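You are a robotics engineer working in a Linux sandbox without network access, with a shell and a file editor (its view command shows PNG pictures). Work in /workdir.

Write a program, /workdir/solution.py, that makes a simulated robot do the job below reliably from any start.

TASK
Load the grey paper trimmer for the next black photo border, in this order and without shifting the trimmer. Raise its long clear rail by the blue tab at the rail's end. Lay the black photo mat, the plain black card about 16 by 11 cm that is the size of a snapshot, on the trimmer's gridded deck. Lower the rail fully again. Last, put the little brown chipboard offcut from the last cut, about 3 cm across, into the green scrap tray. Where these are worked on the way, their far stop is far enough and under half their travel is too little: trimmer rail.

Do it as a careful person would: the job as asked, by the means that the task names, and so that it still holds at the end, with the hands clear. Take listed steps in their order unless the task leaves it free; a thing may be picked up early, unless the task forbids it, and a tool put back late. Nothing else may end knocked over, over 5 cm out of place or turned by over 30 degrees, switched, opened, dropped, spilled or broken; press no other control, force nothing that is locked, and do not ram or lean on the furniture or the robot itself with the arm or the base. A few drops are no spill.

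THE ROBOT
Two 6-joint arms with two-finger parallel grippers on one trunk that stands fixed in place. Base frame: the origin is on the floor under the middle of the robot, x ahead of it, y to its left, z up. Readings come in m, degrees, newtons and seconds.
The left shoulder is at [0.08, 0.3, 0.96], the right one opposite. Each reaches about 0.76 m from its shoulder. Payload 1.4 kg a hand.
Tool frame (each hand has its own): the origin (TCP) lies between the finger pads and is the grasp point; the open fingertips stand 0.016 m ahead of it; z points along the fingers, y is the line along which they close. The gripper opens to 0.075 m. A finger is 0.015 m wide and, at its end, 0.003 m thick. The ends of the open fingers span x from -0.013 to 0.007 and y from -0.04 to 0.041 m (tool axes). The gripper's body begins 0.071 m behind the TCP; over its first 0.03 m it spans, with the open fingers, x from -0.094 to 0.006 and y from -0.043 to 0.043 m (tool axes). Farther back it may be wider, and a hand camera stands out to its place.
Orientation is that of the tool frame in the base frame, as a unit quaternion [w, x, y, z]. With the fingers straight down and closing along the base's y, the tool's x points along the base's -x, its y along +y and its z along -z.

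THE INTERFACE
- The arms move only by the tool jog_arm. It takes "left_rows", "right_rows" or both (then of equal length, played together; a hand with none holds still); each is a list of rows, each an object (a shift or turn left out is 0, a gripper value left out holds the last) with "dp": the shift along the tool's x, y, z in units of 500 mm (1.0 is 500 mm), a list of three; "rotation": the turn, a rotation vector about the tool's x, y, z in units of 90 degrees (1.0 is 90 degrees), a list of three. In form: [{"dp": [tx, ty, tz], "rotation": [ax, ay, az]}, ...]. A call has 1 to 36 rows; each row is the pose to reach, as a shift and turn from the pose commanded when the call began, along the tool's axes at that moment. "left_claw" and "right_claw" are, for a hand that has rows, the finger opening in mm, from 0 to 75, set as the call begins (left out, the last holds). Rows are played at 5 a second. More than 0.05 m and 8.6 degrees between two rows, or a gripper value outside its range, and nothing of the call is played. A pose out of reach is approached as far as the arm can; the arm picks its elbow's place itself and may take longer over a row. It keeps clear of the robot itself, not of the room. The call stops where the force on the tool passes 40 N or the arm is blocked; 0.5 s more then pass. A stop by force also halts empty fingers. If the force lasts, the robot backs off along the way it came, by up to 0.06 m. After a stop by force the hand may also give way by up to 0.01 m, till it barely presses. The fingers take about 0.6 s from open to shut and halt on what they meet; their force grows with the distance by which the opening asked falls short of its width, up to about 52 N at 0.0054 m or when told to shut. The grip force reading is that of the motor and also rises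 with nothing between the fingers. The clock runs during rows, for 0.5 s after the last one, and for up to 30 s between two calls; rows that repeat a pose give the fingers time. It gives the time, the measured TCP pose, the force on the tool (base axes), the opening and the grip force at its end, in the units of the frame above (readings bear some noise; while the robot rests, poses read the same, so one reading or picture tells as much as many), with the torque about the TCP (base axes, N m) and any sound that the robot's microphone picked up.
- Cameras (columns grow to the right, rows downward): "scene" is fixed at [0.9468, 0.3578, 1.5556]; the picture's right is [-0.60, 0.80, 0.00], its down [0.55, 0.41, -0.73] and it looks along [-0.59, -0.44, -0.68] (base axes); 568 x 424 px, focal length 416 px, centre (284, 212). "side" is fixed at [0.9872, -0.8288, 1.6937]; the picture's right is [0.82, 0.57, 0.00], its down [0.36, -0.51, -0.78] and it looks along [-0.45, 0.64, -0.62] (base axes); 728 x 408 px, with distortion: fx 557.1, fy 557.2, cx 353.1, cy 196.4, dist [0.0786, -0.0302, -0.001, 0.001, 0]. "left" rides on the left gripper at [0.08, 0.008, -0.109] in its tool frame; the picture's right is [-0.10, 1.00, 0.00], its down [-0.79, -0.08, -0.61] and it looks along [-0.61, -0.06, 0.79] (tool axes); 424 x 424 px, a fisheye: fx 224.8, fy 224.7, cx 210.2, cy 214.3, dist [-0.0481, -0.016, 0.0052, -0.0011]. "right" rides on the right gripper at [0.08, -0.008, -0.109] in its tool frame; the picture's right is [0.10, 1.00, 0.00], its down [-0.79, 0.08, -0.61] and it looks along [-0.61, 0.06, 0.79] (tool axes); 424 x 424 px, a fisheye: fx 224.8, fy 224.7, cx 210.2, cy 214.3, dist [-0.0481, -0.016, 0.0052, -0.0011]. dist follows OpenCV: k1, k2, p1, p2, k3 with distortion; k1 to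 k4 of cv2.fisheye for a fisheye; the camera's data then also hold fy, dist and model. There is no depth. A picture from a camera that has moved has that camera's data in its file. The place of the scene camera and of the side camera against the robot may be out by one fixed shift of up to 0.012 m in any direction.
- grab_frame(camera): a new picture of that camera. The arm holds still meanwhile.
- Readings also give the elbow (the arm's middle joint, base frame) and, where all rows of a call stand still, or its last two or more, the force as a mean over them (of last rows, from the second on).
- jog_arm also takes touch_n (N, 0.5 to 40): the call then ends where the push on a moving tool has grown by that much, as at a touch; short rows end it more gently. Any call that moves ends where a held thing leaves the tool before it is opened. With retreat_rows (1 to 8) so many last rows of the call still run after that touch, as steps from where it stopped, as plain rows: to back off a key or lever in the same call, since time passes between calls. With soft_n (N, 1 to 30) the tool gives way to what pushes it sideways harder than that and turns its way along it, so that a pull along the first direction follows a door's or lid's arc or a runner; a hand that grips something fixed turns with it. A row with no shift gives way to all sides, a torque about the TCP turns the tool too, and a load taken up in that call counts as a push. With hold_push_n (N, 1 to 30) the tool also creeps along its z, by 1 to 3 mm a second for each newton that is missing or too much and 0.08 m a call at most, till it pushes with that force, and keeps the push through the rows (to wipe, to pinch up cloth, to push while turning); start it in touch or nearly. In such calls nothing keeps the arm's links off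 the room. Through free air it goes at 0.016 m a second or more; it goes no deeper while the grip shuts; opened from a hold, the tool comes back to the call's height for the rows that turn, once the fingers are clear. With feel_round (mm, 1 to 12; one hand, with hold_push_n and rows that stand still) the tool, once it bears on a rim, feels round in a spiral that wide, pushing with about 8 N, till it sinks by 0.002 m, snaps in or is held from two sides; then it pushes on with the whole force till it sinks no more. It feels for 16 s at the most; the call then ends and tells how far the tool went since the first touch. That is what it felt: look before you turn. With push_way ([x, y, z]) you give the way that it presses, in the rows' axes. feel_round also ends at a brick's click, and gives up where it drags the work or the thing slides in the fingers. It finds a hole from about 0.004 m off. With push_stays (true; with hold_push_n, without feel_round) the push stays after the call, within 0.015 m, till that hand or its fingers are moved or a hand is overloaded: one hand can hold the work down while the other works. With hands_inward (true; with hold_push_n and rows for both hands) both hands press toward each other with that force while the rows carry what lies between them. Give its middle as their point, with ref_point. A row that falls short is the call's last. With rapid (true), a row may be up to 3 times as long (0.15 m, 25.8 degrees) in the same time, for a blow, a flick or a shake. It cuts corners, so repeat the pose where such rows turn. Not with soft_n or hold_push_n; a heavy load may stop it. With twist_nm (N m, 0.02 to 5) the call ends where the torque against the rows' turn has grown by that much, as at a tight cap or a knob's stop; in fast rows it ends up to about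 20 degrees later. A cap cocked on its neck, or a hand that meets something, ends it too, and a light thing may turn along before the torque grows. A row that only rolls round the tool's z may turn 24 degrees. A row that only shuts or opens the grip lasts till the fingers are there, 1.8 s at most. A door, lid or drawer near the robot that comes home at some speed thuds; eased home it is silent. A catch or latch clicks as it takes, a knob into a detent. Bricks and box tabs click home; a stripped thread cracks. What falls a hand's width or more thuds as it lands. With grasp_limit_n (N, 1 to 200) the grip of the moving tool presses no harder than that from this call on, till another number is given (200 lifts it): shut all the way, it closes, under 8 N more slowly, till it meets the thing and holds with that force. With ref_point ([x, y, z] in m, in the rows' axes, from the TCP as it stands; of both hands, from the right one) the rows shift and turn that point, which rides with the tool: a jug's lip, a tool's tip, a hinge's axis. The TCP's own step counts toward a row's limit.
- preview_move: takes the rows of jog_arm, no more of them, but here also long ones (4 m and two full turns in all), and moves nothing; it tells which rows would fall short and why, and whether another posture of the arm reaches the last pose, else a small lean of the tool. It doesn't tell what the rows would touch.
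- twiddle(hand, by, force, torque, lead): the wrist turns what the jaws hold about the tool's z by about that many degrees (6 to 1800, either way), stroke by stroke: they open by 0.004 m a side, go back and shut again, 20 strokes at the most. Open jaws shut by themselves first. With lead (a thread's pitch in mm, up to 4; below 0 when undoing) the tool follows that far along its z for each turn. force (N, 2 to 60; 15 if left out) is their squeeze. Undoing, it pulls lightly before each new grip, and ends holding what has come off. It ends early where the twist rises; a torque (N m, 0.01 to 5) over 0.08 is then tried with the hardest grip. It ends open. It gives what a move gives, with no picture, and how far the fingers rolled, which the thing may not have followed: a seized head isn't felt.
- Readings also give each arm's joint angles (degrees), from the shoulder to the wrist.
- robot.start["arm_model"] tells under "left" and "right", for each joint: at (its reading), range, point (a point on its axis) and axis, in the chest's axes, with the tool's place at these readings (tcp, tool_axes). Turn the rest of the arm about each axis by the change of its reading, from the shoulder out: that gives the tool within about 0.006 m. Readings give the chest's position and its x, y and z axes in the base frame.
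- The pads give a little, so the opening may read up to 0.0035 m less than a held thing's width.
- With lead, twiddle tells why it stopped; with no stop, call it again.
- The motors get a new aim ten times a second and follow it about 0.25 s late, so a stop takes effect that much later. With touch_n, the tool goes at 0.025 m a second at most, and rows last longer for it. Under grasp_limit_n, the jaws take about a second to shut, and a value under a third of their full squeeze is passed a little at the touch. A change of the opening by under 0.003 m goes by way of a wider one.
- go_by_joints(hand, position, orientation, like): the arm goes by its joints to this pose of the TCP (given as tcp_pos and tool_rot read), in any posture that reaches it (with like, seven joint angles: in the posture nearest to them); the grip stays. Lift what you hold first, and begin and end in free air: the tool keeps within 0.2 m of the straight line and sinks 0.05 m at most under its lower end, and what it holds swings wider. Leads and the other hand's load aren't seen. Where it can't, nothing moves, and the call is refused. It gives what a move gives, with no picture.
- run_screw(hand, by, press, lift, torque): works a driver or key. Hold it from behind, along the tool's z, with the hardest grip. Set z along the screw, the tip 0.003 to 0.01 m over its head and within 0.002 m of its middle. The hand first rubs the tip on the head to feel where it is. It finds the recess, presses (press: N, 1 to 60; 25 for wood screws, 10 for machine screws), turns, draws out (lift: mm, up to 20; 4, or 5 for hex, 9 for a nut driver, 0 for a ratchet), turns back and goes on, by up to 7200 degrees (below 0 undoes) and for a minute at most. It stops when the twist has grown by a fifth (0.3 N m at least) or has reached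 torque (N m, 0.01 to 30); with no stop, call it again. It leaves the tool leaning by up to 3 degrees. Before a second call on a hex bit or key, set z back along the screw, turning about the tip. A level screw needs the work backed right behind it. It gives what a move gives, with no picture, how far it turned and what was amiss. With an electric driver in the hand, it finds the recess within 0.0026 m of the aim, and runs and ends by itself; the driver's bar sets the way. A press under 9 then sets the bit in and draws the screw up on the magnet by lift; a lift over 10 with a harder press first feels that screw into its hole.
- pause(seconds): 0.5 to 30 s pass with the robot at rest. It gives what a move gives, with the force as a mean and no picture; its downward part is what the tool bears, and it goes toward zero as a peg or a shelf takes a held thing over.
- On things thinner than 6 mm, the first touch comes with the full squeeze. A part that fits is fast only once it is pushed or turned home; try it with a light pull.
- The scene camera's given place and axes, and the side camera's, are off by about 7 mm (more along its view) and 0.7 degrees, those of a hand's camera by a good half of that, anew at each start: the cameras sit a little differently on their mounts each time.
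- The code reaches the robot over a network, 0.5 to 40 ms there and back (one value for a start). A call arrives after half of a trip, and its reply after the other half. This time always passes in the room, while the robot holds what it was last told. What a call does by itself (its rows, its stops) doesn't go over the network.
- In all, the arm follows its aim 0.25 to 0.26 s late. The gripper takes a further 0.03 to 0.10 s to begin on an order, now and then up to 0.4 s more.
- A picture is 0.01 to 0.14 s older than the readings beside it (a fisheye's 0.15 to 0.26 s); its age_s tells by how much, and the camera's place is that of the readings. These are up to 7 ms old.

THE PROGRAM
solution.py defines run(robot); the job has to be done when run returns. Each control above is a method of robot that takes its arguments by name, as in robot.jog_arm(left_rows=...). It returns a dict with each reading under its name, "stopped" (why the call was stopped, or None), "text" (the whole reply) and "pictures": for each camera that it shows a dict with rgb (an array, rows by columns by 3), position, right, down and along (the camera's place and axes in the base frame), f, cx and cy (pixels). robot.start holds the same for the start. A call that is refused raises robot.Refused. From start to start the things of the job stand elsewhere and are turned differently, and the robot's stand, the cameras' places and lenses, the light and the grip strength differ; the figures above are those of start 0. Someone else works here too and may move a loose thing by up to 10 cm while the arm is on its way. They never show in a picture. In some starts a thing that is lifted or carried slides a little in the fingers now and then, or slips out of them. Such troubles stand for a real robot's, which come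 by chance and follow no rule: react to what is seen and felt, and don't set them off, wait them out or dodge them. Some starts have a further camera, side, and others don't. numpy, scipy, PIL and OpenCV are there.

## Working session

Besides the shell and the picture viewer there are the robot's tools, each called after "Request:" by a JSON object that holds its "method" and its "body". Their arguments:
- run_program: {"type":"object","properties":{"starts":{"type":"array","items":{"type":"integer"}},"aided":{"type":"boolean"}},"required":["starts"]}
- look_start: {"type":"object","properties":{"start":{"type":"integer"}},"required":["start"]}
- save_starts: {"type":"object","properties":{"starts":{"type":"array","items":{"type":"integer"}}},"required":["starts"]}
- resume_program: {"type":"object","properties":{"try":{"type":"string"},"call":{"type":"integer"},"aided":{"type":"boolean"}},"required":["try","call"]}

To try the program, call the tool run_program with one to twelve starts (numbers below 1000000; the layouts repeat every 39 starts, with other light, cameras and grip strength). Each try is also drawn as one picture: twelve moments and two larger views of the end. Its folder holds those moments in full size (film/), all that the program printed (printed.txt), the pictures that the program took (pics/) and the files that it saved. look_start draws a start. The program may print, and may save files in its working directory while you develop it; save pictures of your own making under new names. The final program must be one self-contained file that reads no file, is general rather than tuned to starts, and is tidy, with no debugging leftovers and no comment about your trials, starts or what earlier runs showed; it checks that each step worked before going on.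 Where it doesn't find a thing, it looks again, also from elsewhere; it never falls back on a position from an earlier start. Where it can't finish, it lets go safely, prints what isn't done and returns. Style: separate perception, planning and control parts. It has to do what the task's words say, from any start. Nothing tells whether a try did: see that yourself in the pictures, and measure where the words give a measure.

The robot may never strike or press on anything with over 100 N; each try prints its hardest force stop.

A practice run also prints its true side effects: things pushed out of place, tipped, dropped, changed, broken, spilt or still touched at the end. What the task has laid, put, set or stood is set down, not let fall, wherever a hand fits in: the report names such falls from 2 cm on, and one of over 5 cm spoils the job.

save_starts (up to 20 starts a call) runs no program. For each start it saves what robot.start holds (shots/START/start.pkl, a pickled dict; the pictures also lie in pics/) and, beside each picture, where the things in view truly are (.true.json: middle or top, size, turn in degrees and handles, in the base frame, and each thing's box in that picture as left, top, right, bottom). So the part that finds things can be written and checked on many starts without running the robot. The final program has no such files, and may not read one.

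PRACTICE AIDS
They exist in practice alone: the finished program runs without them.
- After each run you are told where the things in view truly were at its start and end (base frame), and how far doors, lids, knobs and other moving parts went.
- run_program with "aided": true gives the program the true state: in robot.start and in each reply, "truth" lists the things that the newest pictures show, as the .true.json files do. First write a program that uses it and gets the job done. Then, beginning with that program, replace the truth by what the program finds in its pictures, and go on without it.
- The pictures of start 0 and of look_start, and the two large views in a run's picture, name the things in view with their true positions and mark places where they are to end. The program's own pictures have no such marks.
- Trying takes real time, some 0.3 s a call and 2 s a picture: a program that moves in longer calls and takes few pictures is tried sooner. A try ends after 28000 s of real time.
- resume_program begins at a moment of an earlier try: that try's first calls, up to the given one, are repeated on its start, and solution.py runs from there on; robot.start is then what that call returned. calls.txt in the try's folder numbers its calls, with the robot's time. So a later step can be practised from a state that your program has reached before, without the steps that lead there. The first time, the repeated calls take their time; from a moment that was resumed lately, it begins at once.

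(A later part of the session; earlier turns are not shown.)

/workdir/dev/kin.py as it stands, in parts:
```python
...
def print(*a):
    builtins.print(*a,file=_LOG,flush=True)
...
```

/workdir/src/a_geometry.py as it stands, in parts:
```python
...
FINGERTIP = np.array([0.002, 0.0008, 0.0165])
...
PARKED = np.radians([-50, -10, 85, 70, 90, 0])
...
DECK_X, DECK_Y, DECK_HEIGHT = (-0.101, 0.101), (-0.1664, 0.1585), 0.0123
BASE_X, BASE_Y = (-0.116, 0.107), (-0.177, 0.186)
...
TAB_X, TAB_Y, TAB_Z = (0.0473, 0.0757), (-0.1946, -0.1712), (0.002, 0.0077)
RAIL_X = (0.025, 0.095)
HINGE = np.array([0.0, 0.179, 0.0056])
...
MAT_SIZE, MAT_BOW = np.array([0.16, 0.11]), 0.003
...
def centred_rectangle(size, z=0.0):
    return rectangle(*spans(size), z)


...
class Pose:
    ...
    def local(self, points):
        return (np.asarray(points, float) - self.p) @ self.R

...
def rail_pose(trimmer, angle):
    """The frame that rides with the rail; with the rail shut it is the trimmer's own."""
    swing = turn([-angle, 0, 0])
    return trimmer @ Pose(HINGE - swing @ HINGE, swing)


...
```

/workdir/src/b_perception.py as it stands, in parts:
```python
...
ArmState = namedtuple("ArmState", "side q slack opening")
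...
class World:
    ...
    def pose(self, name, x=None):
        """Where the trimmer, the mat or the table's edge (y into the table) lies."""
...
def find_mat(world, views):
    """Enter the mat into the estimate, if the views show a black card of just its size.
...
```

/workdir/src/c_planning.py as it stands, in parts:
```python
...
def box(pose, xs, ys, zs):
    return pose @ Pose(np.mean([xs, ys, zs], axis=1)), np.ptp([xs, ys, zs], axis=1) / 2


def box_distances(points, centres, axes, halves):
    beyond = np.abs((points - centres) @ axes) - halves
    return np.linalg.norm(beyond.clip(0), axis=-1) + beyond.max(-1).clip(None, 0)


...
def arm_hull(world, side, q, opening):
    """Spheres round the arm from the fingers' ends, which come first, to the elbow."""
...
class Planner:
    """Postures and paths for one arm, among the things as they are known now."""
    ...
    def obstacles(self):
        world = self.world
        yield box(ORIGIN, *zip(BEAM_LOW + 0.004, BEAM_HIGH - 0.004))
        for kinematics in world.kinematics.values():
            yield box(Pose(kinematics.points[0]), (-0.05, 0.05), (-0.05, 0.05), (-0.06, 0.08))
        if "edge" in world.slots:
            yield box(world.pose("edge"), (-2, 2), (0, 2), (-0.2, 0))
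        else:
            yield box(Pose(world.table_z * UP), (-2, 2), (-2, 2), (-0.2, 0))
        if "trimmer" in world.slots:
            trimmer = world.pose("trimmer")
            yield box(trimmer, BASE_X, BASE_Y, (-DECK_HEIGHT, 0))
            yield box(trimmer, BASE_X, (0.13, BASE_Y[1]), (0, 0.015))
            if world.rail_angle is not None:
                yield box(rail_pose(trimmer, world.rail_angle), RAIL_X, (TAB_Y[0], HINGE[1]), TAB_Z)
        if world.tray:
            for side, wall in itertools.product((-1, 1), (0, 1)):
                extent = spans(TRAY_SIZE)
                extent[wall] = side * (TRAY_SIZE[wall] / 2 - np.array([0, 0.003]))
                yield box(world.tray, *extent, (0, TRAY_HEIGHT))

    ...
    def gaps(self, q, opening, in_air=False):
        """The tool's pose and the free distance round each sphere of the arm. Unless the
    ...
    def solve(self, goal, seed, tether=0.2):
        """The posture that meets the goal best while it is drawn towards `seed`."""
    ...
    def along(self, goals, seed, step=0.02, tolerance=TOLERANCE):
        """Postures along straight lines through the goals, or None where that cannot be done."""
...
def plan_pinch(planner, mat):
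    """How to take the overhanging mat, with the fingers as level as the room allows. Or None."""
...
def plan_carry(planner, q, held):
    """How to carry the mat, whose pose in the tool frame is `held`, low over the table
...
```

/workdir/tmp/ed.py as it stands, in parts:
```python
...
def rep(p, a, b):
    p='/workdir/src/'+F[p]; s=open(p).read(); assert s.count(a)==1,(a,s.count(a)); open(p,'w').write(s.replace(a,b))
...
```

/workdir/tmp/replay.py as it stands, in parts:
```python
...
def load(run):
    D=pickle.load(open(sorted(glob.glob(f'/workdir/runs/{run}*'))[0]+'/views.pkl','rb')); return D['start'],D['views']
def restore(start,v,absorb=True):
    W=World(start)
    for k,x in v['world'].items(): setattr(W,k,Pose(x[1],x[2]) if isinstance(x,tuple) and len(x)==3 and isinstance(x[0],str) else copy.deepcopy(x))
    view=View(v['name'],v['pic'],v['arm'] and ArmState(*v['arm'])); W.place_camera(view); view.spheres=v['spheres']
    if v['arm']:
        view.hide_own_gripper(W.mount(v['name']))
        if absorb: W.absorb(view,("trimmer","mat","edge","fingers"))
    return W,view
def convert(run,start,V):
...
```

View /workdir/tmp/a.png

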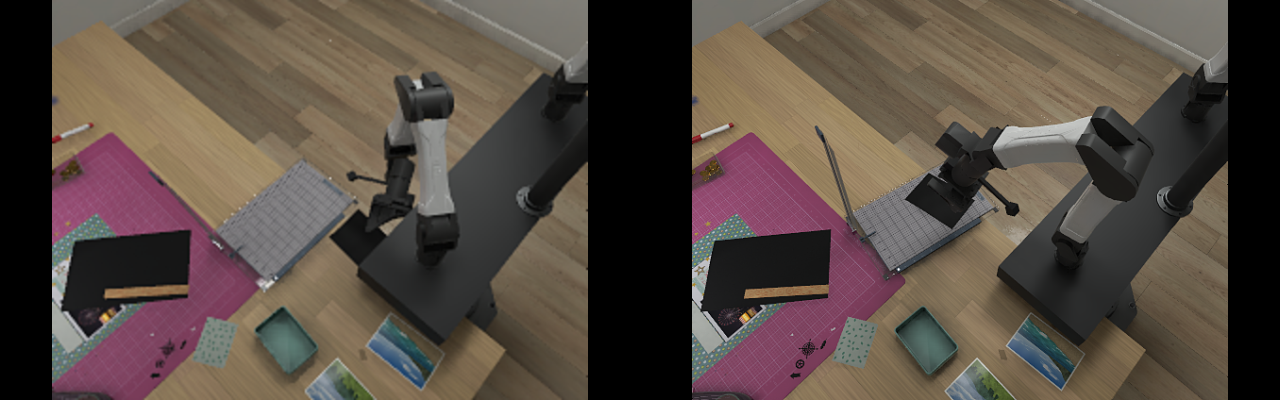

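```bash
cd /workdir; cat > tmp/c1.py <<'E'
from replay import *
start,V=load('049_start444')
v=[v for v in V if v['n']<=51 and v['name']=='left'][-1]
v2=[v for v in V if v['n']<=58 and v['name']=='left'][-1]
W,view=restore(start,v2)
other=ArmState('right',PARKED,np.zeros(6),0.075)
P=Planner(W,'left',other)
pinch=plan_pinch(P,W.pose('mat'))
q=pinch.q
for g in [*pinch.way_in,*pinch.stages]: q=P.solve(g,q).q
c=plan_carry(P,q,pinch.held)
T=W.pose('trimmer')
def show(q,op=0):
    tool,g=P.gaps(q,op,True); m=T.local((tool@pinch.held)(centred_rectangle(MAT_SIZE)))*1e3
    print(np.degrees(q).round(), 'tip',(T.local(tool(FINGERTIP))*1e3).round(),'corners',m.round().astype(int).tolist(),'gap',round(g.min()*1e3),g.argmin())
for q in c.path: show(q)
for p in P.along([c.over,*c.release],c.path[-1]): show(p.q,0.036)
pickle.dump((q,pinch.held.p,pinch.held.R),open('c1.pkl','wb'))
E
cd tmp; time python c1.py
```

```text
[  43.   67.  112.   79.  128. -103.] tip [-163. -115.   -5.] corners [[-121, -39, -23], [-281, -27, -26], [-289, -134, -1], [-129, -145, 2]] gap 6 0
[  43.   64.  114.   80.  128. -102.] tip [-164. -115.   11.] corners [[-121, -38, -7], [-281, -27, -12], [-289, -134, 14], [-130, -145, 19]] gap 15 11
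[  43.   60.  116.   82.  128. -102.] tip [-164. -114.   27.] corners [[-122, -38, 9], [-281, -27, 3], [-290, -133, 28], [-130, -145, 35]] gap 14 11
[  44.   56.  117.   83.  128. -102.] tip [-164. -114.   43.] corners [[-122, -38, 26], [-281, -27, 17], [-290, -133, 43], [-130, -144, 52]] gap 13 11
[  34.   48.  114.   85.  127. -108.] tip [-140. -105.   58.] corners [[-108, -27, 31], [-267, -41, 17], [-261, -143, 58], [-103, -129, 72]] gap 50 11
[  27.   41.  111.   85.  125. -110.] tip [-123.  -95.   74.] corners [[-99, -17, 41], [-252, -55, 14], [-238, -150, 68], [-85, -112, 95]] gap 72 0
[  19.   34.  107.   85.  120. -115.] tip [-107.  -79.   89.] corners [[-93, -3, 45], [-235, -70, 15], [-211, -152, 84], [-69, -86, 114]] gap 87 0
[  13.   31.  104.   85.  116. -115.] tip [-97. -67.  99.] corners [[-89, 6, 50], [-217, -83, 14], [-188, -155, 91], [-61, -66, 128]] gap 97 0
[   7.   29.  101.   85.  111. -115.] tip [-89. -54. 107.] corners [[-89, 16, 52], [-197, -96, 14], [-165, -156, 100], [-56, -44, 138]] gap 105 0
[   1.   28.   97.   85.  106. -113.] tip [-84. -41. 112.] corners [[-91, 24, 52], [-176, -107, 16], [-141, -155, 109], [-56, -24, 144]] gap 111 0
[  -3.   28.   95.   85.  102. -109.] tip [-81. -34. 115.] corners [[-95, 28, 53], [-155, -116, 17], [-118, -155, 113], [-58, -11, 148]] gap 114 0
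[  -5.   28.   92.   85.   98. -103.] tip [-78. -29. 117.] corners [[-99, 29, 53], [-133, -124, 17], [-94, -155, 116], [-60, -3, 151]] gap 116 0
[ -8.  29.  90.  85.  95. -97.] tip [-75. -27. 118.] corners [[-103, 26, 53], [-111, -130, 18], [-71, -154, 118], [-63, 2, 152]] gap 117 0
[-10.  30.  88.  85.  92. -90.] tip [-73. -26. 119.] corners [[-108, 21, 52], [-88, -134, 19], [-47, -151, 119], [-66, 5, 153]] gap 118 0
[-11.  31.  86.  85.  89. -83.] tip [-70. -27. 119.] corners [[-111, 14, 52], [-67, -136, 19], [-25, -146, 120], [-69, 4, 153]] gap 118 0
[-13.  32.  84.  85.  86. -75.] tip [-67. -29. 119.] corners [[-114, 4, 51], [-46, -137, 20], [-3, -139, 121], [-71, 2, 152]] gap 118 0
[-14.  34.  82.  85.  83. -68.] tip [-64. -32. 118.] corners [[-116, -8, 50], [-25, -137, 21], [18, -130, 121], [-73, -1, 151]] gap 117 0
[-16.  35.  80.  85.  79. -61.] tip [-60. -35. 117.] corners [[-116, -22, 49], [-6, -135, 21], [37, -118, 121], [-74, -5, 149]] gap 115 0
[-18.  37.  78.  85.  75. -54.] tip [-56. -38. 114.] corners [[-115, -37, 48], [11, -132, 22], [53, -103, 120], [-74, -9, 146]] gap 113 0
[-21.  39.  77.  85.  70. -49.] tip [-52. -39. 110.] corners [[-112, -53, 46], [28, -127, 22], [66, -86, 116], [-74, -12, 140]] gap 109 0
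[-25.  42.  76.  85.  63. -44.] tip [-49. -39. 104.] corners [[-107, -70, 44], [42, -122, 22], [76, -65, 110], [-74, -13, 132]] gap 79 29
[-29.  46.  76.  85.  56. -42.] tip [-47. -39.  95.] corners [[-100, -86, 42], [55, -117, 21], [80, -44, 99], [-75, -12, 119]] gap 42 29
[-34.  50.  78.  84.  47. -42.] tip [-46. -39.  82.] corners [[-92, -102, 39], [66, -113, 20], [80, -25, 85], [-78, -14, 103]] gap 10 29
[-34.  49.  82.  79.  43. -35.] tip [-41. -47.  81.] corners [[-81, -116, 42], [77, -112, 18], [84, -20, 78], [-74, -24, 102]] gap 10 29
[-35.  48.  85.  77.  42. -35.] tip [-44. -48.  79.] corners [[-82, -118, 40], [76, -110, 19], [80, -18, 78], [-79, -26, 99]] gap 10 29
[-39.  58.  79.  85.  35. -47.] tip [-49. -39.  56.] corners [[-83, -116, 27], [76, -107, 14], [74, -5, 56], [-85, -15, 70]] gap 5 30
[-39.  59.  79.  84.  36. -47.] tip [-48. -38.  51.] corners [[-83, -114, 22], [76, -105, 8], [75, -4, 52], [-85, -13, 66]] gap 3 29
[-39.  60.  79.  84.  36. -47.] tip [-48. -36.  46.] corners [[-83, -113, 16], [76, -103, 2], [74, -2, 46], [-85, -12, 60]] gap 3 29
[-39.  60.  79.  83.  36. -47.] tip [-48. -34.  40.] corners [[-82, -111, 10], [77, -101, -4], [74, 0, 41], [-85, -10, 55]] gap 3 30
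[-40.  61.  79.  82.  36. -47.] tip [-48. -33.  34.] corners [[-82, -109, 4], [77, -99, -10], [74, 2, 36], [-85, -9, 49]] gap 3 29
[-40.  61.  78.  81.  37. -46.] tip [-48. -31.  28.] corners [[-82, -107, -3], [77, -96, -16], [74, 4, 30], [-85, -7, 43]] gap 3 29
[-40.  62.  78.  80.  37. -47.] tip [-48. -29.  22.] corners [[-81, -105, -10], [78, -94, -21], [75, 5, 25], [-85, -5, 37]] gap 3 29
[-40.  62.  78.  80.  37. -46.] tip [-48. -29.  22.] corners [[-81, -105, -9], [78, -93, -22], [75, 6, 24], [-84, -5, 37]] gap 3 29
[-40.  59.  82.  74.  38. -43.] tip [-48. -30.  22.] corners [[-80, -105, -13], [79, -91, -25], [74, 7, 26], [-85, -7, 38]] gap 3 29
[-33.  49.  90.  62.  52. -28.] tip [-46. -34.  19.] corners [[-88, -95, -31], [69, -83, -60], [77, -5, 16], [-80, -16, 45]] gap 4 0
[-30.  44.  94.  56.  59. -22.] tip [-46. -35.  17.] corners [[-89, -89, -40], [67, -73, -72], [78, -6, 14], [-78, -21, 47]] gap 4 0
[-27.  40.  98.  51.  67. -16.] tip [-46. -37.  14.] corners [[-91, -82, -47], [64, -61, -83], [78, -7, 12], [-77, -27, 47]] gap 5 0
[-23.  38. 100.  48.  75. -12.] tip [-45. -38.  12.] corners [[-93, -74, -54], [60, -48, -92], [78, -8, 9], [-75, -33, 47]] gap 5 0
[-25.  38.  99.  49.  75. -14.] tip [-49. -23.  16.] corners [[-97, -59, -50], [57, -33, -88], [75, 7, 13], [-79, -18, 50]] gap 9 0
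[-25.  36.  98.  52.  75. -14.] tip [-49. -23.  32.] corners [[-97, -59, -34], [57, -33, -72], [75, 7, 29], [-79, -18, 66]] gap 25 0
[-25.  34.  97.  55.  75. -14.] tip [-49. -23.  48.] corners [[-97, -58, -18], [57, -33, -56], [75, 8, 45], [-79, -18, 82]] gap 41 0
[-25.  33.  95.  58.  75. -14.] tip [-49. -22.  64.] corners [[-97, -58, -2], [57, -32, -40], [75, 8, 61], [-79, -17, 98]] gap 57 0
real	0m24.282s
user	0m24.409s
sys	0m0.120s
```

```bash
cd /workdir; cat >> tmp/c1.py <<'E'
print('rail',np.degrees(W.rail_angle),RAIL_X,TAB_Y,HINGE,TAB_Z,BASE_X,BASE_Y,DECK_X,DECK_Y)
for q in c.path[-5:]+[p.q for p in P.along([c.over,*c.release],c.path[-1])[:10]]:
    h=arm_hull(W,'left',q,0.03); d=box_distances(h.centres,*P.boxes)-h.radii
    print((T.local(h.centres[28:32])*1e3).round().astype(int).tolist(),(d[5,28:33]*1e3).round(),(d[4,28:33]*1e3).round())
E
cd tmp; sed -i 's/^for q in c.path: show(q)//; s/^for p in P.along.*show.*//' c1.py; python c1.py; for r in ../runs/0[34]*_start{15,54,93,132,171,249,6,45,84,240,357,21,60,99,255}; do [ -f $r/log.txt ] && echo $r $(grep -E "plan_carry" $r/log.txt | tail -1 | sed 's/.*=> //' | cut -c1-150); done
```

```text
rail 98.69999999999999 (0.025, 0.095) (-0.1946, -0.1712) [0.  0.2 0. ] (0.002, 0.0077) (-0.116, 0.107) (-0.177, 0.186) (-0.101, 0.101) (-0.1664, 0.1585)
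[[12, 31, 271], [74, 61, 245], [37, 47, 339], [-20, 23, 352]] [237. 202. 286. 311. 331.] [234. 207. 291. 309. 323.]
[[7, 57, 254], [66, 90, 226], [32, 76, 321], [-23, 49, 337]] [213. 176. 263. 289. 312.] [217. 188. 273. 294. 310.]
[[-5, 86, 227], [49, 123, 195], [22, 109, 292], [-29, 79, 312]] [180. 142. 230. 259. 285.] [190. 157. 244. 269. 289.]
[[-23, 110, 192], [25, 150, 155], [7, 138, 254], [-41, 106, 281]] [141. 102. 191. 224. 254.] [155. 117. 206. 238. 264.]
[[-30, 108, 184], [19, 149, 148], [-2, 135, 247], [-48, 103, 276]] [133.  95. 184. 219. 253.] [147. 110. 199. 233. 262.]
[[-39, 109, 180], [10, 151, 145], [-12, 136, 244], [-56, 104, 274]] [129.  92. 181. 218. 253.] [143. 107. 196. 231. 262.]
[[-53, 133, 129], [-16, 172, 80], [-18, 171, 183], [-58, 138, 219]] [ 77.  27. 120. 161. 198.] [ 92.  42. 135. 176. 211.]
[[-51, 134, 126], [-14, 173, 79], [-17, 172, 181], [-57, 138, 217]] [ 74.  26. 118. 159. 196.] [ 89.  41. 133. 174. 209.]
[[-52, 135, 121], [-14, 174, 74], [-18, 173, 176], [-57, 140, 212]] [ 69.  21. 113. 154. 192.] [ 84.  36. 128. 169. 206.]
[[-53, 136, 117], [-15, 176, 69], [-19, 174, 171], [-58, 141, 208]] [ 65.  16. 108. 150. 188.] [ 80.  31. 123. 165. 202.]
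[[-53, 137, 112], [-15, 178, 65], [-20, 175, 167], [-58, 142, 204]] [ 60.  12. 104. 146. 185.] [ 75.  27. 119. 161. 199.]
[[-54, 139, 107], [-16, 179, 61], [-21, 176, 163], [-59, 144, 200]] [ 55.   8. 100. 142. 181.] [ 70.  23. 115. 157. 195.]
[[-54, 140, 103], [-16, 181, 57], [-21, 177, 159], [-60, 145, 197]] [ 51.   4.  96. 139. 178.] [ 66.  19. 111. 154. 192.]
[[-54, 140, 102], [-16, 181, 56], [-22, 178, 158], [-60, 145, 196]] [ 50.   3.  95. 138. 177.] [ 65.  18. 110. 153. 192.]
[[-56, 136, 109], [-16, 179, 67], [-27, 170, 169], [-65, 138, 208]] [ 57.  14. 106. 150. 190.] [ 72.  29. 121. 165. 204.]
../runs/032_start54 (([ 0.7 0.9 2. 1.3 2.1 -2. ])..24, G13, (G30, G30, G72, G72, G72), P[ -0. -70.] -0) 16.6s
../runs/037_start93 (([ 0.8 1.2 1.9 1.4 2.2 -1.8])..24, G13, (G30, G30, G72, G72, G72), P[ -0. -70.] -180) 17.2s
../runs/038_start132 (([ 0.8 1.2 1.9 1.4 2.2 -1.8])..24, G13, (G30, G30, G72, G72, G72), P[ -0. -70.] -0) 14.9s
../runs/041_start171 (([ 0.7 0.9 2.1 1.3 2.1 -2. ])..24, G13, (G30, G30, G72, G72, G72), P[ 0. -70.] -0) 15.4s
../runs/047_start249 (([ 0.8 1.2 1.9 1.4 2.2 -1.8])..24, G13, (G30, G30, G72, G72, G72), P[ 0. -70.] 180) 10.1s
../runs/048_start249 (([ 0.8 1.2 1.9 1.4 2.2 -1.8])..24, G13, (G30, G30, G72, G72, G72), P[ -0. -70.] 180) 13.8s
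../runs/038_start45 (([0.5 0.6 2. 1. 2.3 0.7])..17, G13, (G30, G30, G72, G72, G72), P[0. 0.] -0) 1.2s
../runs/036_start84 (([0.5 0.6 2. 1. 2.2 0.7])..17, G13, (G30, G30, G72, G72, G72), P[0. 0.] -180) 1.3s
../runs/047_start240 (([0.5 0.7 1.9 1. 2.2 0.8])..17, G13, (G30, G30, G72, G72, G72), P[0. 0.] 0) 1.0s
../runs/048_start240 (([0.5 0.7 2. 1. 2.3 0.7])..17, G13, (G30, G30, G72, G72, G72), P[0. 0.] -0) 1.4s
../runs/049_start357 (([0.5 0.6 2. 1. 2.2 0.8])..17, G13, (G30, G30, G72, G72, G72), P[0. 0.] 0) 1.1s
../runs/037_start60 (([0.4 0.5 2.1 0.8 2.3 0.5])..17, G13, (G30, G30, G72, G72, G72), P[0. 0.] -0) 2.0s
../runs/038_start99 (([0.4 0.5 2.1 0.8 2.3 0.5])..17, G13, (G30, G30, G72, G72, G72), P[0. 0.] -0) 1.8s
../runs/047_start255 (([0.4 0.6 2.1 0.8 2.3 0.5])..17, G13, (G30, G30, G72, G72, G72), P[0. 0.] -0) 1.2s
```

```bash
cd /workdir/tmp; python - <<'E'
s=open('c1.py').read()
s=s.replace("W,view=restore(start,v2)","W,view=restore(start,v); find_mat(W,[view])")
s=s.replace("(d[5,28:33]*1e3).round(),(d[4,28:33]*1e3).round())","(d[6,28:33]*1e3).round(),np.degrees(q).round(),(T.local(h.tool(FINGERTIP))*1e3).round())").replace("[:10]]","]").replace("c.path[-5:]","c.path[-7:]")
open('c1.py','w').write(s)
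E
python c1.py
```

```text
rail 98.69999999999999 (0.025, 0.095) (-0.1946, -0.1712) [0.  0.2 0. ] (0.002, 0.0077) (-0.116, 0.107) (-0.177, 0.186) (-0.101, 0.101) (-0.1664, 0.1585)
[[33, -12, 291], [99, 9, 271], [53, -2, 362], [-7, -19, 370]] [192. 166. 181. 206. 238.] [-14.  38.  73.  85.  75. -49.] [-32. -57. 122.]
[[35, 11, 284], [100, 37, 263], [54, 23, 354], [-5, 3, 363]] [167. 138. 155. 183. 218.] [-18.  41.  71.  85.  70. -43.] [-24. -54. 119.]
[[32, 42, 269], [95, 72, 248], [52, 56, 339], [-5, 32, 349]] [135. 101. 121. 154. 193.] [-22.  44.  69.  85.  64. -38.] [-18. -48. 113.]
[[23, 77, 244], [82, 112, 219], [45, 94, 313], [-10, 66, 327]] [ 97.  57.  79. 118. 165.] [-26.  48.  68.  85.  56. -36.] [-13. -41. 104.]
[[7, 110, 207], [60, 150, 176], [32, 133, 273], [-19, 101, 292]] [ 59.  13.  34.  82. 136.] [-31.  52.  68.  85.  47. -35.] [-11. -34.  90.]
[[3, 111, 198], [56, 152, 170], [25, 133, 266], [-24, 101, 287]] [ 58.  10.  33.  83. 138.] [-32.  52.  71.  80.  44. -29.] [ -4. -39.  87.]
[[2, 110, 191], [56, 151, 165], [22, 130, 259], [-27, 98, 283]] [ 59.  10.  35.  86. 141.] [-32.  51.  74.  76.  42. -22.] [  4. -45.  85.]
[[-5, 109, 190], [49, 151, 166], [14, 129, 260], [-35, 97, 285]] [ 61.  10.  37.  91. 146.] [-32.  49.  77.  73.  42. -21.] [  1. -45.  85.]
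[[-16, 113, 179], [37, 157, 155], [3, 134, 249], [-44, 102, 277]] [ 60.   3.  33.  90. 146.] [-34.  49.  80.  70.  40. -22.] [ -4. -42.  77.]
[[-51, 115, 163], [1, 163, 144], [-38, 133, 234], [-79, 101, 270]] [ 76.   3.  51. 111. 166.] [-37.  44.  93.  57.  36. -20.] [-16. -41.  67.]
[[-61, 125, 141], [-12, 174, 117], [-45, 146, 210], [-83, 115, 249]] [ 74.   3.  44. 102. 156.] [-39.  48.  93.  58.  31. -23.] [-18. -37.  57.]
[[-62, 129, 132], [-14, 178, 107], [-45, 152, 201], [-83, 121, 240]] [ 71.   3.  39.  97. 150.] [-39.  50.  92.  59.  30. -25.] [-18. -34.  52.]
[[-62, 131, 129], [-15, 180, 104], [-46, 154, 198], [-83, 122, 238]] [ 70.   3.  39.  96. 149.] [-40.  50.  92.  59.  30. -25.] [-17. -32.  49.]
[[-62, 136, 121], [-16, 185, 93], [-44, 161, 189], [-81, 129, 229]] [ 67.   3.  33.  89. 142.] [-40.  53.  89.  61.  29. -27.] [-17. -29.  45.]
[[-62, 138, 119], [-16, 187, 91], [-44, 162, 187], [-81, 130, 227]] [ 66.   3.  32.  89. 141.] [-40.  53.  89.  60.  29. -27.] [-16. -27.  42.]
[[-59, 143, 91], [-16, 190, 56], [-35, 173, 155], [-71, 141, 196]] [ 58.   3.  17.  72. 123.] [-41.  60.  83.  66.  28. -33.] [-16. -26.  23.]
[[-59, 143, 91], [-16, 190, 56], [-35, 173, 155], [-71, 141, 196]] [ 58.   3.  17.  72. 123.] [-41.  60.  83.  66.  28. -33.] [-16. -26.  23.]
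[[-59, 143, 91], [-16, 190, 56], [-35, 173, 155], [-71, 141, 196]] [ 58.   3.  17.  72. 123.] [-41.  60.  83.  66.  28. -33.] [-16. -26.  23.]
[[-11, 96, 153], [46, 139, 137], [0, 111, 225], [-45, 83, 259]] [ 70.  18.  52. 104. 156.] [-31.  49.  87.  56.  53. -14.] [-13. -33.  18.]
[[-13, 82, 164], [46, 124, 154], [-7, 92, 236], [-53, 66, 271]] [ 86.  36.  73. 124. 175.] [-30.  45.  92.  50.  58.  -9.] [-13. -34.  17.]
[[-4, 60, 175], [58, 98, 170], [-1, 68, 248], [-48, 44, 282]] [106.  63.  97. 144. 191.] [-26.  42.  94.  48.  66.  -5.] [-12. -35.  14.]
[[7, 36, 183], [71, 71, 180], [8, 44, 256], [-41, 22, 289]] [128.  92. 121. 162. 205.] [-23.  41.  95.  47.  74.  -1.] [-12. -36.  12.]
[[1, 50, 187], [64, 87, 183], [3, 58, 260], [-46, 34, 292]] [116.  77. 108. 153. 199.] [-25.  40.  94.  49.  74.  -3.] [-18. -22.  16.]
[[1, 50, 203], [64, 87, 199], [3, 58, 276], [-47, 34, 306]] [118.  79. 111. 156. 203.] [-25.  39.  93.  51.  74.  -3.] [-18. -22.  32.]
[[1, 51, 219], [64, 87, 215], [3, 58, 292], [-49, 33, 319]] [120.  81. 113. 159. 207.] [-25.  37.  91.  54.  74.  -3.] [-18. -21.  48.]
[[1, 51, 235], [64, 87, 231], [3, 58, 308], [-50, 33, 332]] [122.  83. 115. 161. 210.] [-25.  36.  90.  57.  74.  -3.] [-18. -21.  64.]
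```

```bash
cd /workdir/tmp; cat simworld.py | head -60; cat t_all.py; cat ed.py
```

```text
import sys,time; sys.path[:0]=['/workdir/tmp']
from common import *
exec(''.join(open(f'/workdir/src/{n}.py').read() for n in('a_geometry','b_perception','c_planning')))
np.set_printoptions(suppress=True,linewidth=200,precision=0)
def true_world(s):
    st=start(s); t=truth(s); W=World(st); d=t['trimmer deck']
    W.declare('table',[0.76],[1e-3]); W.declare('trimmer',[*d['top'][:2],d['yaw']*DEG,0.0123,0.023],[1e-3]*5)
    tr=W.pose('trimmer'); W.declare('edge',[*tr([-0.237,-0.11,0])[:2],tr.yaw],[1e-3]*3)
    m=t.get('black photo mat'); c=np.array(m['own_corners']) if m else None
    W.declare('mat',[*(m['centre'] if m else tr([-0.237,0.03,0]))[:2],np.arctan2(*(c[1]-c[0])[1::-1]) if m else tr.yaw],[1e-3]*3)
    y=t['green scrap tray']; W.tray=Pose.flat(*y['centre'][:2],y['yaw']*DEG,0.76)
    o=t.get('chipboard offcut'); W.offcut=o and Pose.flat(*o['centre'][:2],o['yaw']*DEG,0.76)
    return W
def parked(W,side):
    s=1 if side=='right' else -1
    return ArmState(side,PARKED,0,0.075)
from simworld import *
from multiprocessing import Pool
def one(s):
    W=true_world(s); W.rail_angle=RAIL_TRAVEL; P=lambda: Planner(W,'left',parked(W,'right')); o=f"{s}:"
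    inc=lambda q: round(np.degrees(np.arccos(abs(P().gaps(q,0)[0].R[2,1]))))
    t0=time.time(); sl=plan_slide_to_edge(P())
    if sl:
        W.expect_mat(sl.target); p=plan_pinch(P(),W.pose('mat')); q=P().along([*p.way_in,*p.stages],p.q)
        c=q and plan_carry(P(),q[-1].q,p.held)
        o+=f" slide{len(sl.goals)} inc{np.degrees(np.arccos(abs(p.stages[0].R[2,1]))):.0f} path{bool(q)}"
        if c:
            a=[Posture(x,0,0) for x in c.path]; b=a and P().along(c.release[:3],a[-1].q); e=b and P().along(c.release[2:],b[-1].q)
            z=W.pose('trimmer').R.T@c.release[0].R[:,2]
            o+=f" carry flip{np.sign(p.stages[0].R[2,1]):.0f} held{p.held.p*1e3} maxinc{a and max(inc(x.q) for x in a[8:])} maxc{a and max(x.cost for x in a):.0f} top{a and max(P().gaps(x.q,0)[0](p.held.p)[2] for x in a)*1e3-760:.0f} low{a and min((P().gaps(x.q,0)[0]@p.held)(centred_rectangle(MAT_SIZE))[:,2].min() for x in a[8:])*1e3-760:.0f} dir{np.degrees(np.arctan2(z[1],z[0])):.0f} {[x and (inc(x[-1].q),round(x[-1].q[2]/DEG)) for x in (a,b,e)]}"
    else: o+=" NOSLIDE"
    o+=f" {time.time()-t0:.0f}s"
    for a,b in((0,RAIL_TRAVEL),(RAIL_TRAVEL,0)):
        W.rail_angle=a; wi,sw,wo=swing_goals(W.pose('trimmer'),a,b); q=P().posture(wi[0]); W.rail_angle=None
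        r=P().along(wi+sw+wo,q.q); o+=f" rail{q.feasible and r and round(np.degrees(min(x.q[2] for x in r)))}"
    W.rail_angle=0; k=W.offcut and plan_pick(P())
    if k:
        r=P().along([k.goal.shifted(HOVER),k.goal],k.q); d=plan_drop(P(),k.q)
        T=P().gaps(r[-1].q,0)[0]
        o+=f" open{k.goal.opening*1e3:.0f} lean{np.degrees(np.arccos(-T.R[2,2])):.0f} el{np.degrees(r[-1].q[2]):.0f}"+("" if d else " NODROP")
    else: o+=" NOPICK"
    return o
with Pool(2) as p: print("\n".join(p.map(one,[int(a) for a in sys.argv[1:]],1)))
def sub(p, a, b, new):
    p='/workdir/src/'+F[p]; s=open(p).read(); i=s.index(a); j=s.index(b,i) if b else len(s)
    open(p,'w').write(s[:i]+new+s[j:])
def rep(p, a, b):
    p='/workdir/src/'+F[p]; s=open(p).read(); assert s.count(a)==1,(a,s.count(a)); open(p,'w').write(s.replace(a,b))
F=dict(a='a_geometry.py',b='b_perception.py',c='c_planning.py',d='d_control.py',e='e_job.py')
```

```bash
cd /workdir; cat src/a_geometry.py
```

```text
"""Load the paper trimmer: raise its rail, lay the photo mat on the deck, lower the
rail, and put the chipboard offcut into the scrap tray.

The left arm does the work and the right one is parked out of its way.

Geometry    poses, the shapes of the robot and of the things, the arm's kinematics
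Perception  finds the things, and fits them and the arm's own errors to the pictures
Planning    chooses postures and paths that are in reach and keep clear
Control     moves the soft arm accurately
Job         the steps of the task, each with its check
"""
import contextlib
import copy
import itertools
from collections import namedtuple

import cv2
import numpy as np
from scipy.optimize import least_squares
from scipy.spatial.transform import Rotation

# ======================================================================================
# Geometry (metres and radians)
# ======================================================================================

DEG = np.pi / 180
UP = np.array([0.0, 0.0, 1.0])
SIDES = ("left", "right")

# The robot. FINGERTIP lies midway between the fingers' ends, in the tool frame.
FINGERTIP = np.array([0.002, 0.0008, 0.0165])
WIDE_OPEN, LEAST_CLAW_STEP = 0.075, 0.004
PARKED = np.radians([-50, -10, 85, 70, 90, 0])
BEAM_LOW, BEAM_HIGH = np.array([-0.08, -0.435, 0.79]), np.array([0.162, 0.435, 0.865])

# The trimmer's frame: origin on the middle of the deck, y along the rail to its hinge.
DECK_X, DECK_Y, DECK_HEIGHT = (-0.101, 0.101), (-0.1664, 0.1585), 0.0123
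BASE_X, BASE_Y = (-0.116, 0.107), (-0.177, 0.186)
LABEL_X, LABEL_Y = (-0.0653, 0.0057), (-0.1625, -0.1522)
INCH_LINES_Y = -0.147 + 0.0254 * np.arange(12)
TAB_X, TAB_Y, TAB_Z = (0.0473, 0.0757), (-0.1946, -0.1712), (0.002, 0.0077)
RAIL_X = (0.025, 0.095)
HINGE = np.array([0.0, 0.179, 0.0056])
RAIL_TRAVEL = 100 * DEG

# The loose things.
MAT_SIZE, MAT_BOW = np.array([0.16, 0.11]), 0.003
TRAY_SIZE, TRAY_HEIGHT, TRAY_FLOOR = np.array([0.13, 0.09]), 0.03, 0.004
OFFCUT_OUTLINE = np.array([[-13.0, -7.1], [9.7, -6.2], [13.0, 7.1], [-9.7, 6.2]]) / 1000
OFFCUT_GRIPS = ((92 * DEG, 0.0135), (-14 * DEG, 0.022))
OFFCUT_SIZE, OFFCUT_THICKNESS = np.array([0.023, 0.0135]), 0.0015


class Setback(Exception):
    """A move or a search did not succeed."""


def unit(vector):
    vector = np.asarray(vector, float)
    return vector / np.linalg.norm(vector, axis=-1, keepdims=True).clip(1e-12)


def cross(a, b):
    first, second = [1, 2, 0], [2, 0, 1]
    return a[..., first] * b[..., second] - a[..., second] * b[..., first]


def turn(rotation_vector):
    return cv2.Rodrigues(np.asarray(rotation_vector, float))[0]


def turn_vector(matrix):
    return Rotation.from_matrix(matrix).as_rotvec()


def heading(angle):
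    return np.array([np.cos(angle), np.sin(angle), 0.0])


def tool_axes(pointing, closing):
    """The tool's orientation with z along `pointing` and y as near `closing` as can be."""
    z = unit(pointing)
    y = unit(closing - z * (closing @ z))
    return np.column_stack([cross(y, z), y, z])


def rectangle(xs, ys, z=0.0):
    return np.array([[xs[0], ys[0], z], [xs[1], ys[0], z], [xs[1], ys[1], z], [xs[0], ys[1], z]])


def centred_rectangle(size, z=0.0):
    return rectangle(*spans(size), z)


def outside(points, xs, ys):
    """How far points lie outside a rectangle, seen from above; below zero inside it."""
    x, y = np.moveaxis(points, -1, 0)[:2]
    return np.max([xs[0] - x, x - xs[1], ys[0] - y, y - ys[1]], axis=0)


def spans(size):
    return np.outer(size, [-0.5, 0.5])


def wrapped(angle, period=2 * np.pi):
    return (angle + period / 2) % period - period / 2


class Pose:
    """A rigid frame. Called on points of that frame, it gives them in its parent frame."""

    def __init__(self, p, R=np.eye(3)):
        self.p, self.R = np.array(p, float), np.array(R, float)

    def __call__(self, points):
        return np.asarray(points, float) @ self.R.T + self.p

    def __matmul__(self, other):
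        return Pose(self(other.p), self.R @ other.R)

    def local(self, points):
        return (np.asarray(points, float) - self.p) @ self.R

    def inverse(self):
        return Pose(-self.p @ self.R, self.R.T)

    def shifted(self, shift):
        return Pose(self.p + shift, self.R)

    def nudged(self, twist):
        return Pose(self.p + twist[:3], turn(twist[3:]) @ self.R)

    def twist_to(self, other):
        return np.r_[other.p - self.p, turn_vector(other.R @ self.R.T)]

    @property
    def yaw(self):
        return np.arctan2(self.R[1, 0], self.R[0, 0])

    @staticmethod
    def flat(x, y, yaw, z=0.0):
        return Pose([x, y, z], turn(yaw * UP))


ORIGIN = Pose(np.zeros(3))


def read_pose(reading, side):
    w, x, y, z = reading[side + "_tool_rot"]
    return Pose(reading[side + "_tcp_pos"], Rotation.from_quat([x, y, z, w]).as_matrix())


def rail_pose(trimmer, angle):
    """The frame that rides with the rail; with the rail shut it is the trimmer's own."""
    swing = turn([-angle, 0, 0])
    return trimmer @ Pose(HINGE - swing @ HINGE, swing)


class Kinematics:
    """One arm as its readings have it."""

    MOVING = [0, 1, 3, 4, 5, 6]
    CARRIED_MASSES = np.triu(np.ones((6, 5)), -1) * [1.2, 0.9, 0.45, 0.4, 0.5]

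    def __init__(self, start, side):
        model, chest = start["arm_model"][side], np.array(start["chest position"])
        self.home = np.radians(model["at"])[self.MOVING]
        self.low, self.high = np.radians(model["range"])[self.MOVING].T
        self.points = np.array(model["point"])[self.MOVING] + chest
        self.axes = unit(np.array(model["axis"])[self.MOVING])
        self.tool = Pose(np.array(model["tcp"]) + chest, read_pose(start, side).R)

    def chain(self, q):
        """The tool's pose, a point on each joint's axis, and the Jacobian at the TCP."""
        link, points, axes = Pose(np.zeros(3)), np.empty((6, 3)), np.empty((6, 3))
        for i, (point, axis) in enumerate(zip(self.points, self.axes)):
            points[i], axes[i] = link(point), link.R @ axis
            R = turn(axis * (q[i] - self.home[i]))
            link = link @ Pose(point - R @ point, R)
        tool = link @ self.tool
        return tool, points, np.vstack([cross(axes, tool.p - points).T, axes.T])

    def weight_torques(self, tool, points, jacobian):
        centres = np.array([(points[1] + points[2]) / 2, (points[2] + points[3]) / 2,
                            points[4], points[5], tool([-0.043, 0, -0.1])])
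        levers = self.CARRIED_MASSES @ centres - self.CARRIED_MASSES.sum(1)[:, None] * points
        return 9.8 * (levers[:, 0] * jacobian[4] - levers[:, 1] * jacobian[3])

    def forward(self, q):
        return self.chain(q)[0]

    def inverse(self, pose, q, low, high):
        """Joints near q for the pose, and by how much they miss it."""
        weights = np.array([1, 1, 1, 0.2, 0.2, 0.2])
        for _ in range(40):
            tool, _, jacobian = self.chain(q)
            miss, J = weights * tool.twist_to(pose), weights[:, None] * jacobian
            if np.linalg.norm(miss) < 2e-5:
                break
            step = J.T @ np.linalg.solve(J @ J.T + 5e-5 * np.eye(6), miss)
            q = np.clip(q + step * min(1, 0.4 / np.abs(step).max()), low, high)
        return q, np.linalg.norm(miss)
```

```bash
cd /workdir/tmp; python - <<'E'
from ed import *
rep('c','''                yield box(rail_pose(trimmer, world.rail_angle), RAIL_X, (TAB_Y[0], HINGE[1]), TAB_Z)
''','''                yield box(rail_pose(trimmer, world.rail_angle), RAIL_X, (TAB_Y[0], HINGE[1]), TAB_Z)
            if world.rail_angle:
                # A wrist that got beside the raised rail could hook it on its way out.
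                yield box(trimmer, BASE_X, (0.165, 0.22), (0, 0.25))
''')
E
cat > c2.py <<'E'
from replay import *
from multiprocessing import Pool
def one(run):
    start,V=load(run); convert(run,start,V)
    i=[i for i,v in enumerate(V) if 'pinch_mat' in v['where']][0]
    v=[v for v in V[:i] if v['name']=='left'][-1]
    W,view=restore(start,v); find_mat(W,[view]); t0=time.time()
    P=Planner(W,'left',ArmState('right',PARKED,np.zeros(6),0.075)); T=W.pose('trimmer')
    pinch=plan_pinch(P,W.pose('mat'))
    o=f"{run} {time.time()-t0:.0f}s"
    if not pinch: return o+" NO PINCH"
    q=pinch.q
    for g in [*pinch.way_in,*pinch.stages]: q=P.solve(g,q).q
    c=plan_carry(P,q,pinch.held)
    o+=f" held{(pinch.held.p*1e3).round()} flip{np.sign(pinch.stages[0].R[2,1])} target{(T.local(c.target.p)*1e3).round()}"
    rel=[p.q for p in P.along([c.over,*c.release],c.path[-1])]
    for q in (c.path+rel if len(sys.argv)==2 else [c.path[-1],rel[5]]):
        tool,g=P.gaps(q,0.03,True); m=T.local((tool@pinch.held)(centred_rectangle(MAT_SIZE)))*1e3
        h=arm_hull(W,'left',q,0.03)
        o+=f"\n {np.degrees(q).round()} tip{(T.local(tool(FINGERTIP))*1e3).round()} z{(T.R.T@tool.R[:,2]).round(2).tolist()} roll{np.degrees(np.arcsin(tool.R[2,0])):.0f} cz{m[:,2].round()} motor{(T.local(h.centres[29])*1e3).round()} gap{g[4:].min()*1e3:.0f}/{g[4:].argmin()+4}"
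    return o
with Pool(2) as p: print("\n".join(p.map(one,sys.argv[1:],1)))
E
timeout 550 python c2.py 049_start444 048_start249
```

```text
049_start444 21s held[-34.   1.  52.] flip-1.0 target[ -0. -70.   0.]
 [-29.  44.  80.  78.  52. -26.] tip[-32. -57.  96.] z[0.1, -0.71, -0.7] roll3 cz[ 50.  15.  89. 124.] motor[ 50. 117. 195.] gap10/29
 [-31.  40.  91.  66.  54. -24.] tip[-44. -43.  64.] z[0.16, -0.64, -0.75] roll-1 cz[ 12. -17.  64.  92.] motor[ 28. 124. 181.] gap3/29
048_start249 13s held[-35.   1.  55.] flip-1.0 target[  0. -70.  -0.]
 [-31.  44.  83.  77.  49. -31.] tip[-40. -51.  90.] z[0.13, -0.73, -0.67] roll-0 cz[ 90. 110.  38.  18.] motor[ 42. 117. 183.] gap10/29
 [-32.  46.  84.  72.  53. -31.] tip[-43. -36.  61.] z[0.11, -0.68, -0.72] roll-0 cz[ 62.  82.   4. -16.] motor[ 42. 124. 165.] gap3/29
```

```bash
cd /workdir/tmp; timeout 550 python c2.py 049_start444 | tail -22 | sed 's/  */ /g'
```

```text
 [-29. 44. 80. 78. 52. -26.] tip[-32. -57. 96.] z[0.1, -0.71, -0.7] roll3 cz[ 50. 15. 89. 124.] motor[ 50. 117. 195.] gap10/29
 [-29. 44. 80. 78. 52. -26.] tip[-32. -57. 96.] z[0.1, -0.71, -0.7] roll3 cz[ 50. 15. 89. 124.] motor[ 50. 117. 195.] gap10/29
 [-31. 39. 90. 69. 49. -25.] tip[-42. -56. 86.] z[0.19, -0.7, -0.68] roll-1 cz[ 38. 13. 86. 111.] motor[ 23. 124. 188.] gap3/29
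 [-31. 40. 90. 69. 50. -25.] tip[-42. -53. 82.] z[0.18, -0.69, -0.7] roll-1 cz[ 33. 7. 82. 107.] motor[ 24. 124. 187.] gap3/29
 [-31. 40. 90. 68. 52. -25.] tip[-43. -50. 77.] z[0.18, -0.68, -0.72] roll-1 cz[ 26. -0. 76. 103.] motor[ 26. 124. 186.] gap3/29
 [-31. 40. 90. 67. 53. -25.] tip[-43. -47. 71.] z[0.17, -0.66, -0.73] roll-1 cz[19. -8. 70. 98.] motor[ 27. 124. 184.] gap3/29
 [-31. 40. 91. 66. 54. -24.] tip[-44. -43. 64.] z[0.16, -0.64, -0.75] roll-1 cz[ 12. -17. 64. 92.] motor[ 28. 124. 181.] gap3/29
 [-31. 41. 91. 64. 56. -24.] tip[-45. -39. 57.] z[0.15, -0.62, -0.77] roll-1 cz[ 3. -26. 57. 86.] motor[ 28. 124. 178.] gap3/29
 [-31. 41. 92. 63. 58. -24.] tip[-46. -35. 49.] z[0.14, -0.6, -0.79] roll-1 cz[ -6. -36. 49. 78.] motor[ 29. 124. 174.] gap3/29
 [-31. 43. 93. 60. 58. -24.] tip[-46. -35. 33.] z[0.14, -0.6, -0.79] roll-1 cz[-22. -52. 32. 62.] motor[ 29. 124. 158.] gap3/29
 [-31. 45. 93. 57. 58. -24.] tip[-46. -36. 17.] z[0.14, -0.6, -0.79] roll-1 cz[-38. -68. 16. 46.] motor[ 29. 124. 142.] gap3/29
 [-29. 59. 72. 81. 60. -37.] tip[-48. -35. 18.] z[-0.08, -0.68, -0.72] roll7 cz[-26. -72. 2. 48.] motor[ 64. 124. 109.] gap3/29
 [-29. 59. 71. 81. 60. -35.] tip[-48. -35. 18.] z[-0.09, -0.68, -0.73] roll8 cz[-25. -74. -0. 49.] motor[ 65. 124. 108.] gap3/29
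 [-29. 56. 75. 76. 60. -30.] tip[-47. -35. 18.] z[-0.05, -0.66, -0.75] roll8 cz[-27. -78. -2. 49.] motor[ 61. 124. 115.] gap3/29
 [-30. 50. 85. 66. 59. -26.] tip[-46. -35. 17.] z[0.05, -0.62, -0.78] roll4 cz[-33. -76. 5. 48.] motor[ 46. 124. 130.] gap3/29
 [-30. 44. 94. 56. 59. -22.] tip[-46. -36. 17.] z[0.14, -0.57, -0.81] roll0 cz[-39. -72. 14. 47.] motor[ 31. 119. 146.] gap8/29
 [-27. 40. 98. 51. 67. -16.] tip[-46. -37. 14.] z[0.11, -0.45, -0.89] roll0 cz[-47. -83. 12. 47.] motor[ 40. 92. 164.] gap30/4
 [-23. 37. 100. 48. 75. -11.] tip[-45. -38. 12.] z[0.08, -0.32, -0.95] roll0 cz[-54. -91. 9. 47.] motor[ 49. 64. 176.] gap33/4
 [-25. 37. 99. 50. 75. -14.] tip[-49. -24. 16.] z[0.08, -0.32, -0.95] roll-0 cz[-50. -87. 13. 51.] motor[ 44. 81. 179.] gap36/4
 [-25. 36. 98. 53. 75. -14.] tip[-49. -23. 32.] z[0.08, -0.32, -0.95] roll-0 cz[-34. -71. 29. 67.] motor[ 44. 81. 195.] gap46/29
 [-25. 34. 97. 56. 75. -14.] tip[-49. -23. 48.] z[0.08, -0.32, -0.95] roll-0 cz[-18. -55. 45. 83.] motor[ 44. 81. 211.] gap46/29
 [-25. 32. 95. 59. 75. -14.] tip[-49. -23. 64.] z[0.08, -0.32, -0.95] roll-0 cz[ -2. -39. 61. 99.] motor[ 45. 81. 227.] gap46/29
```

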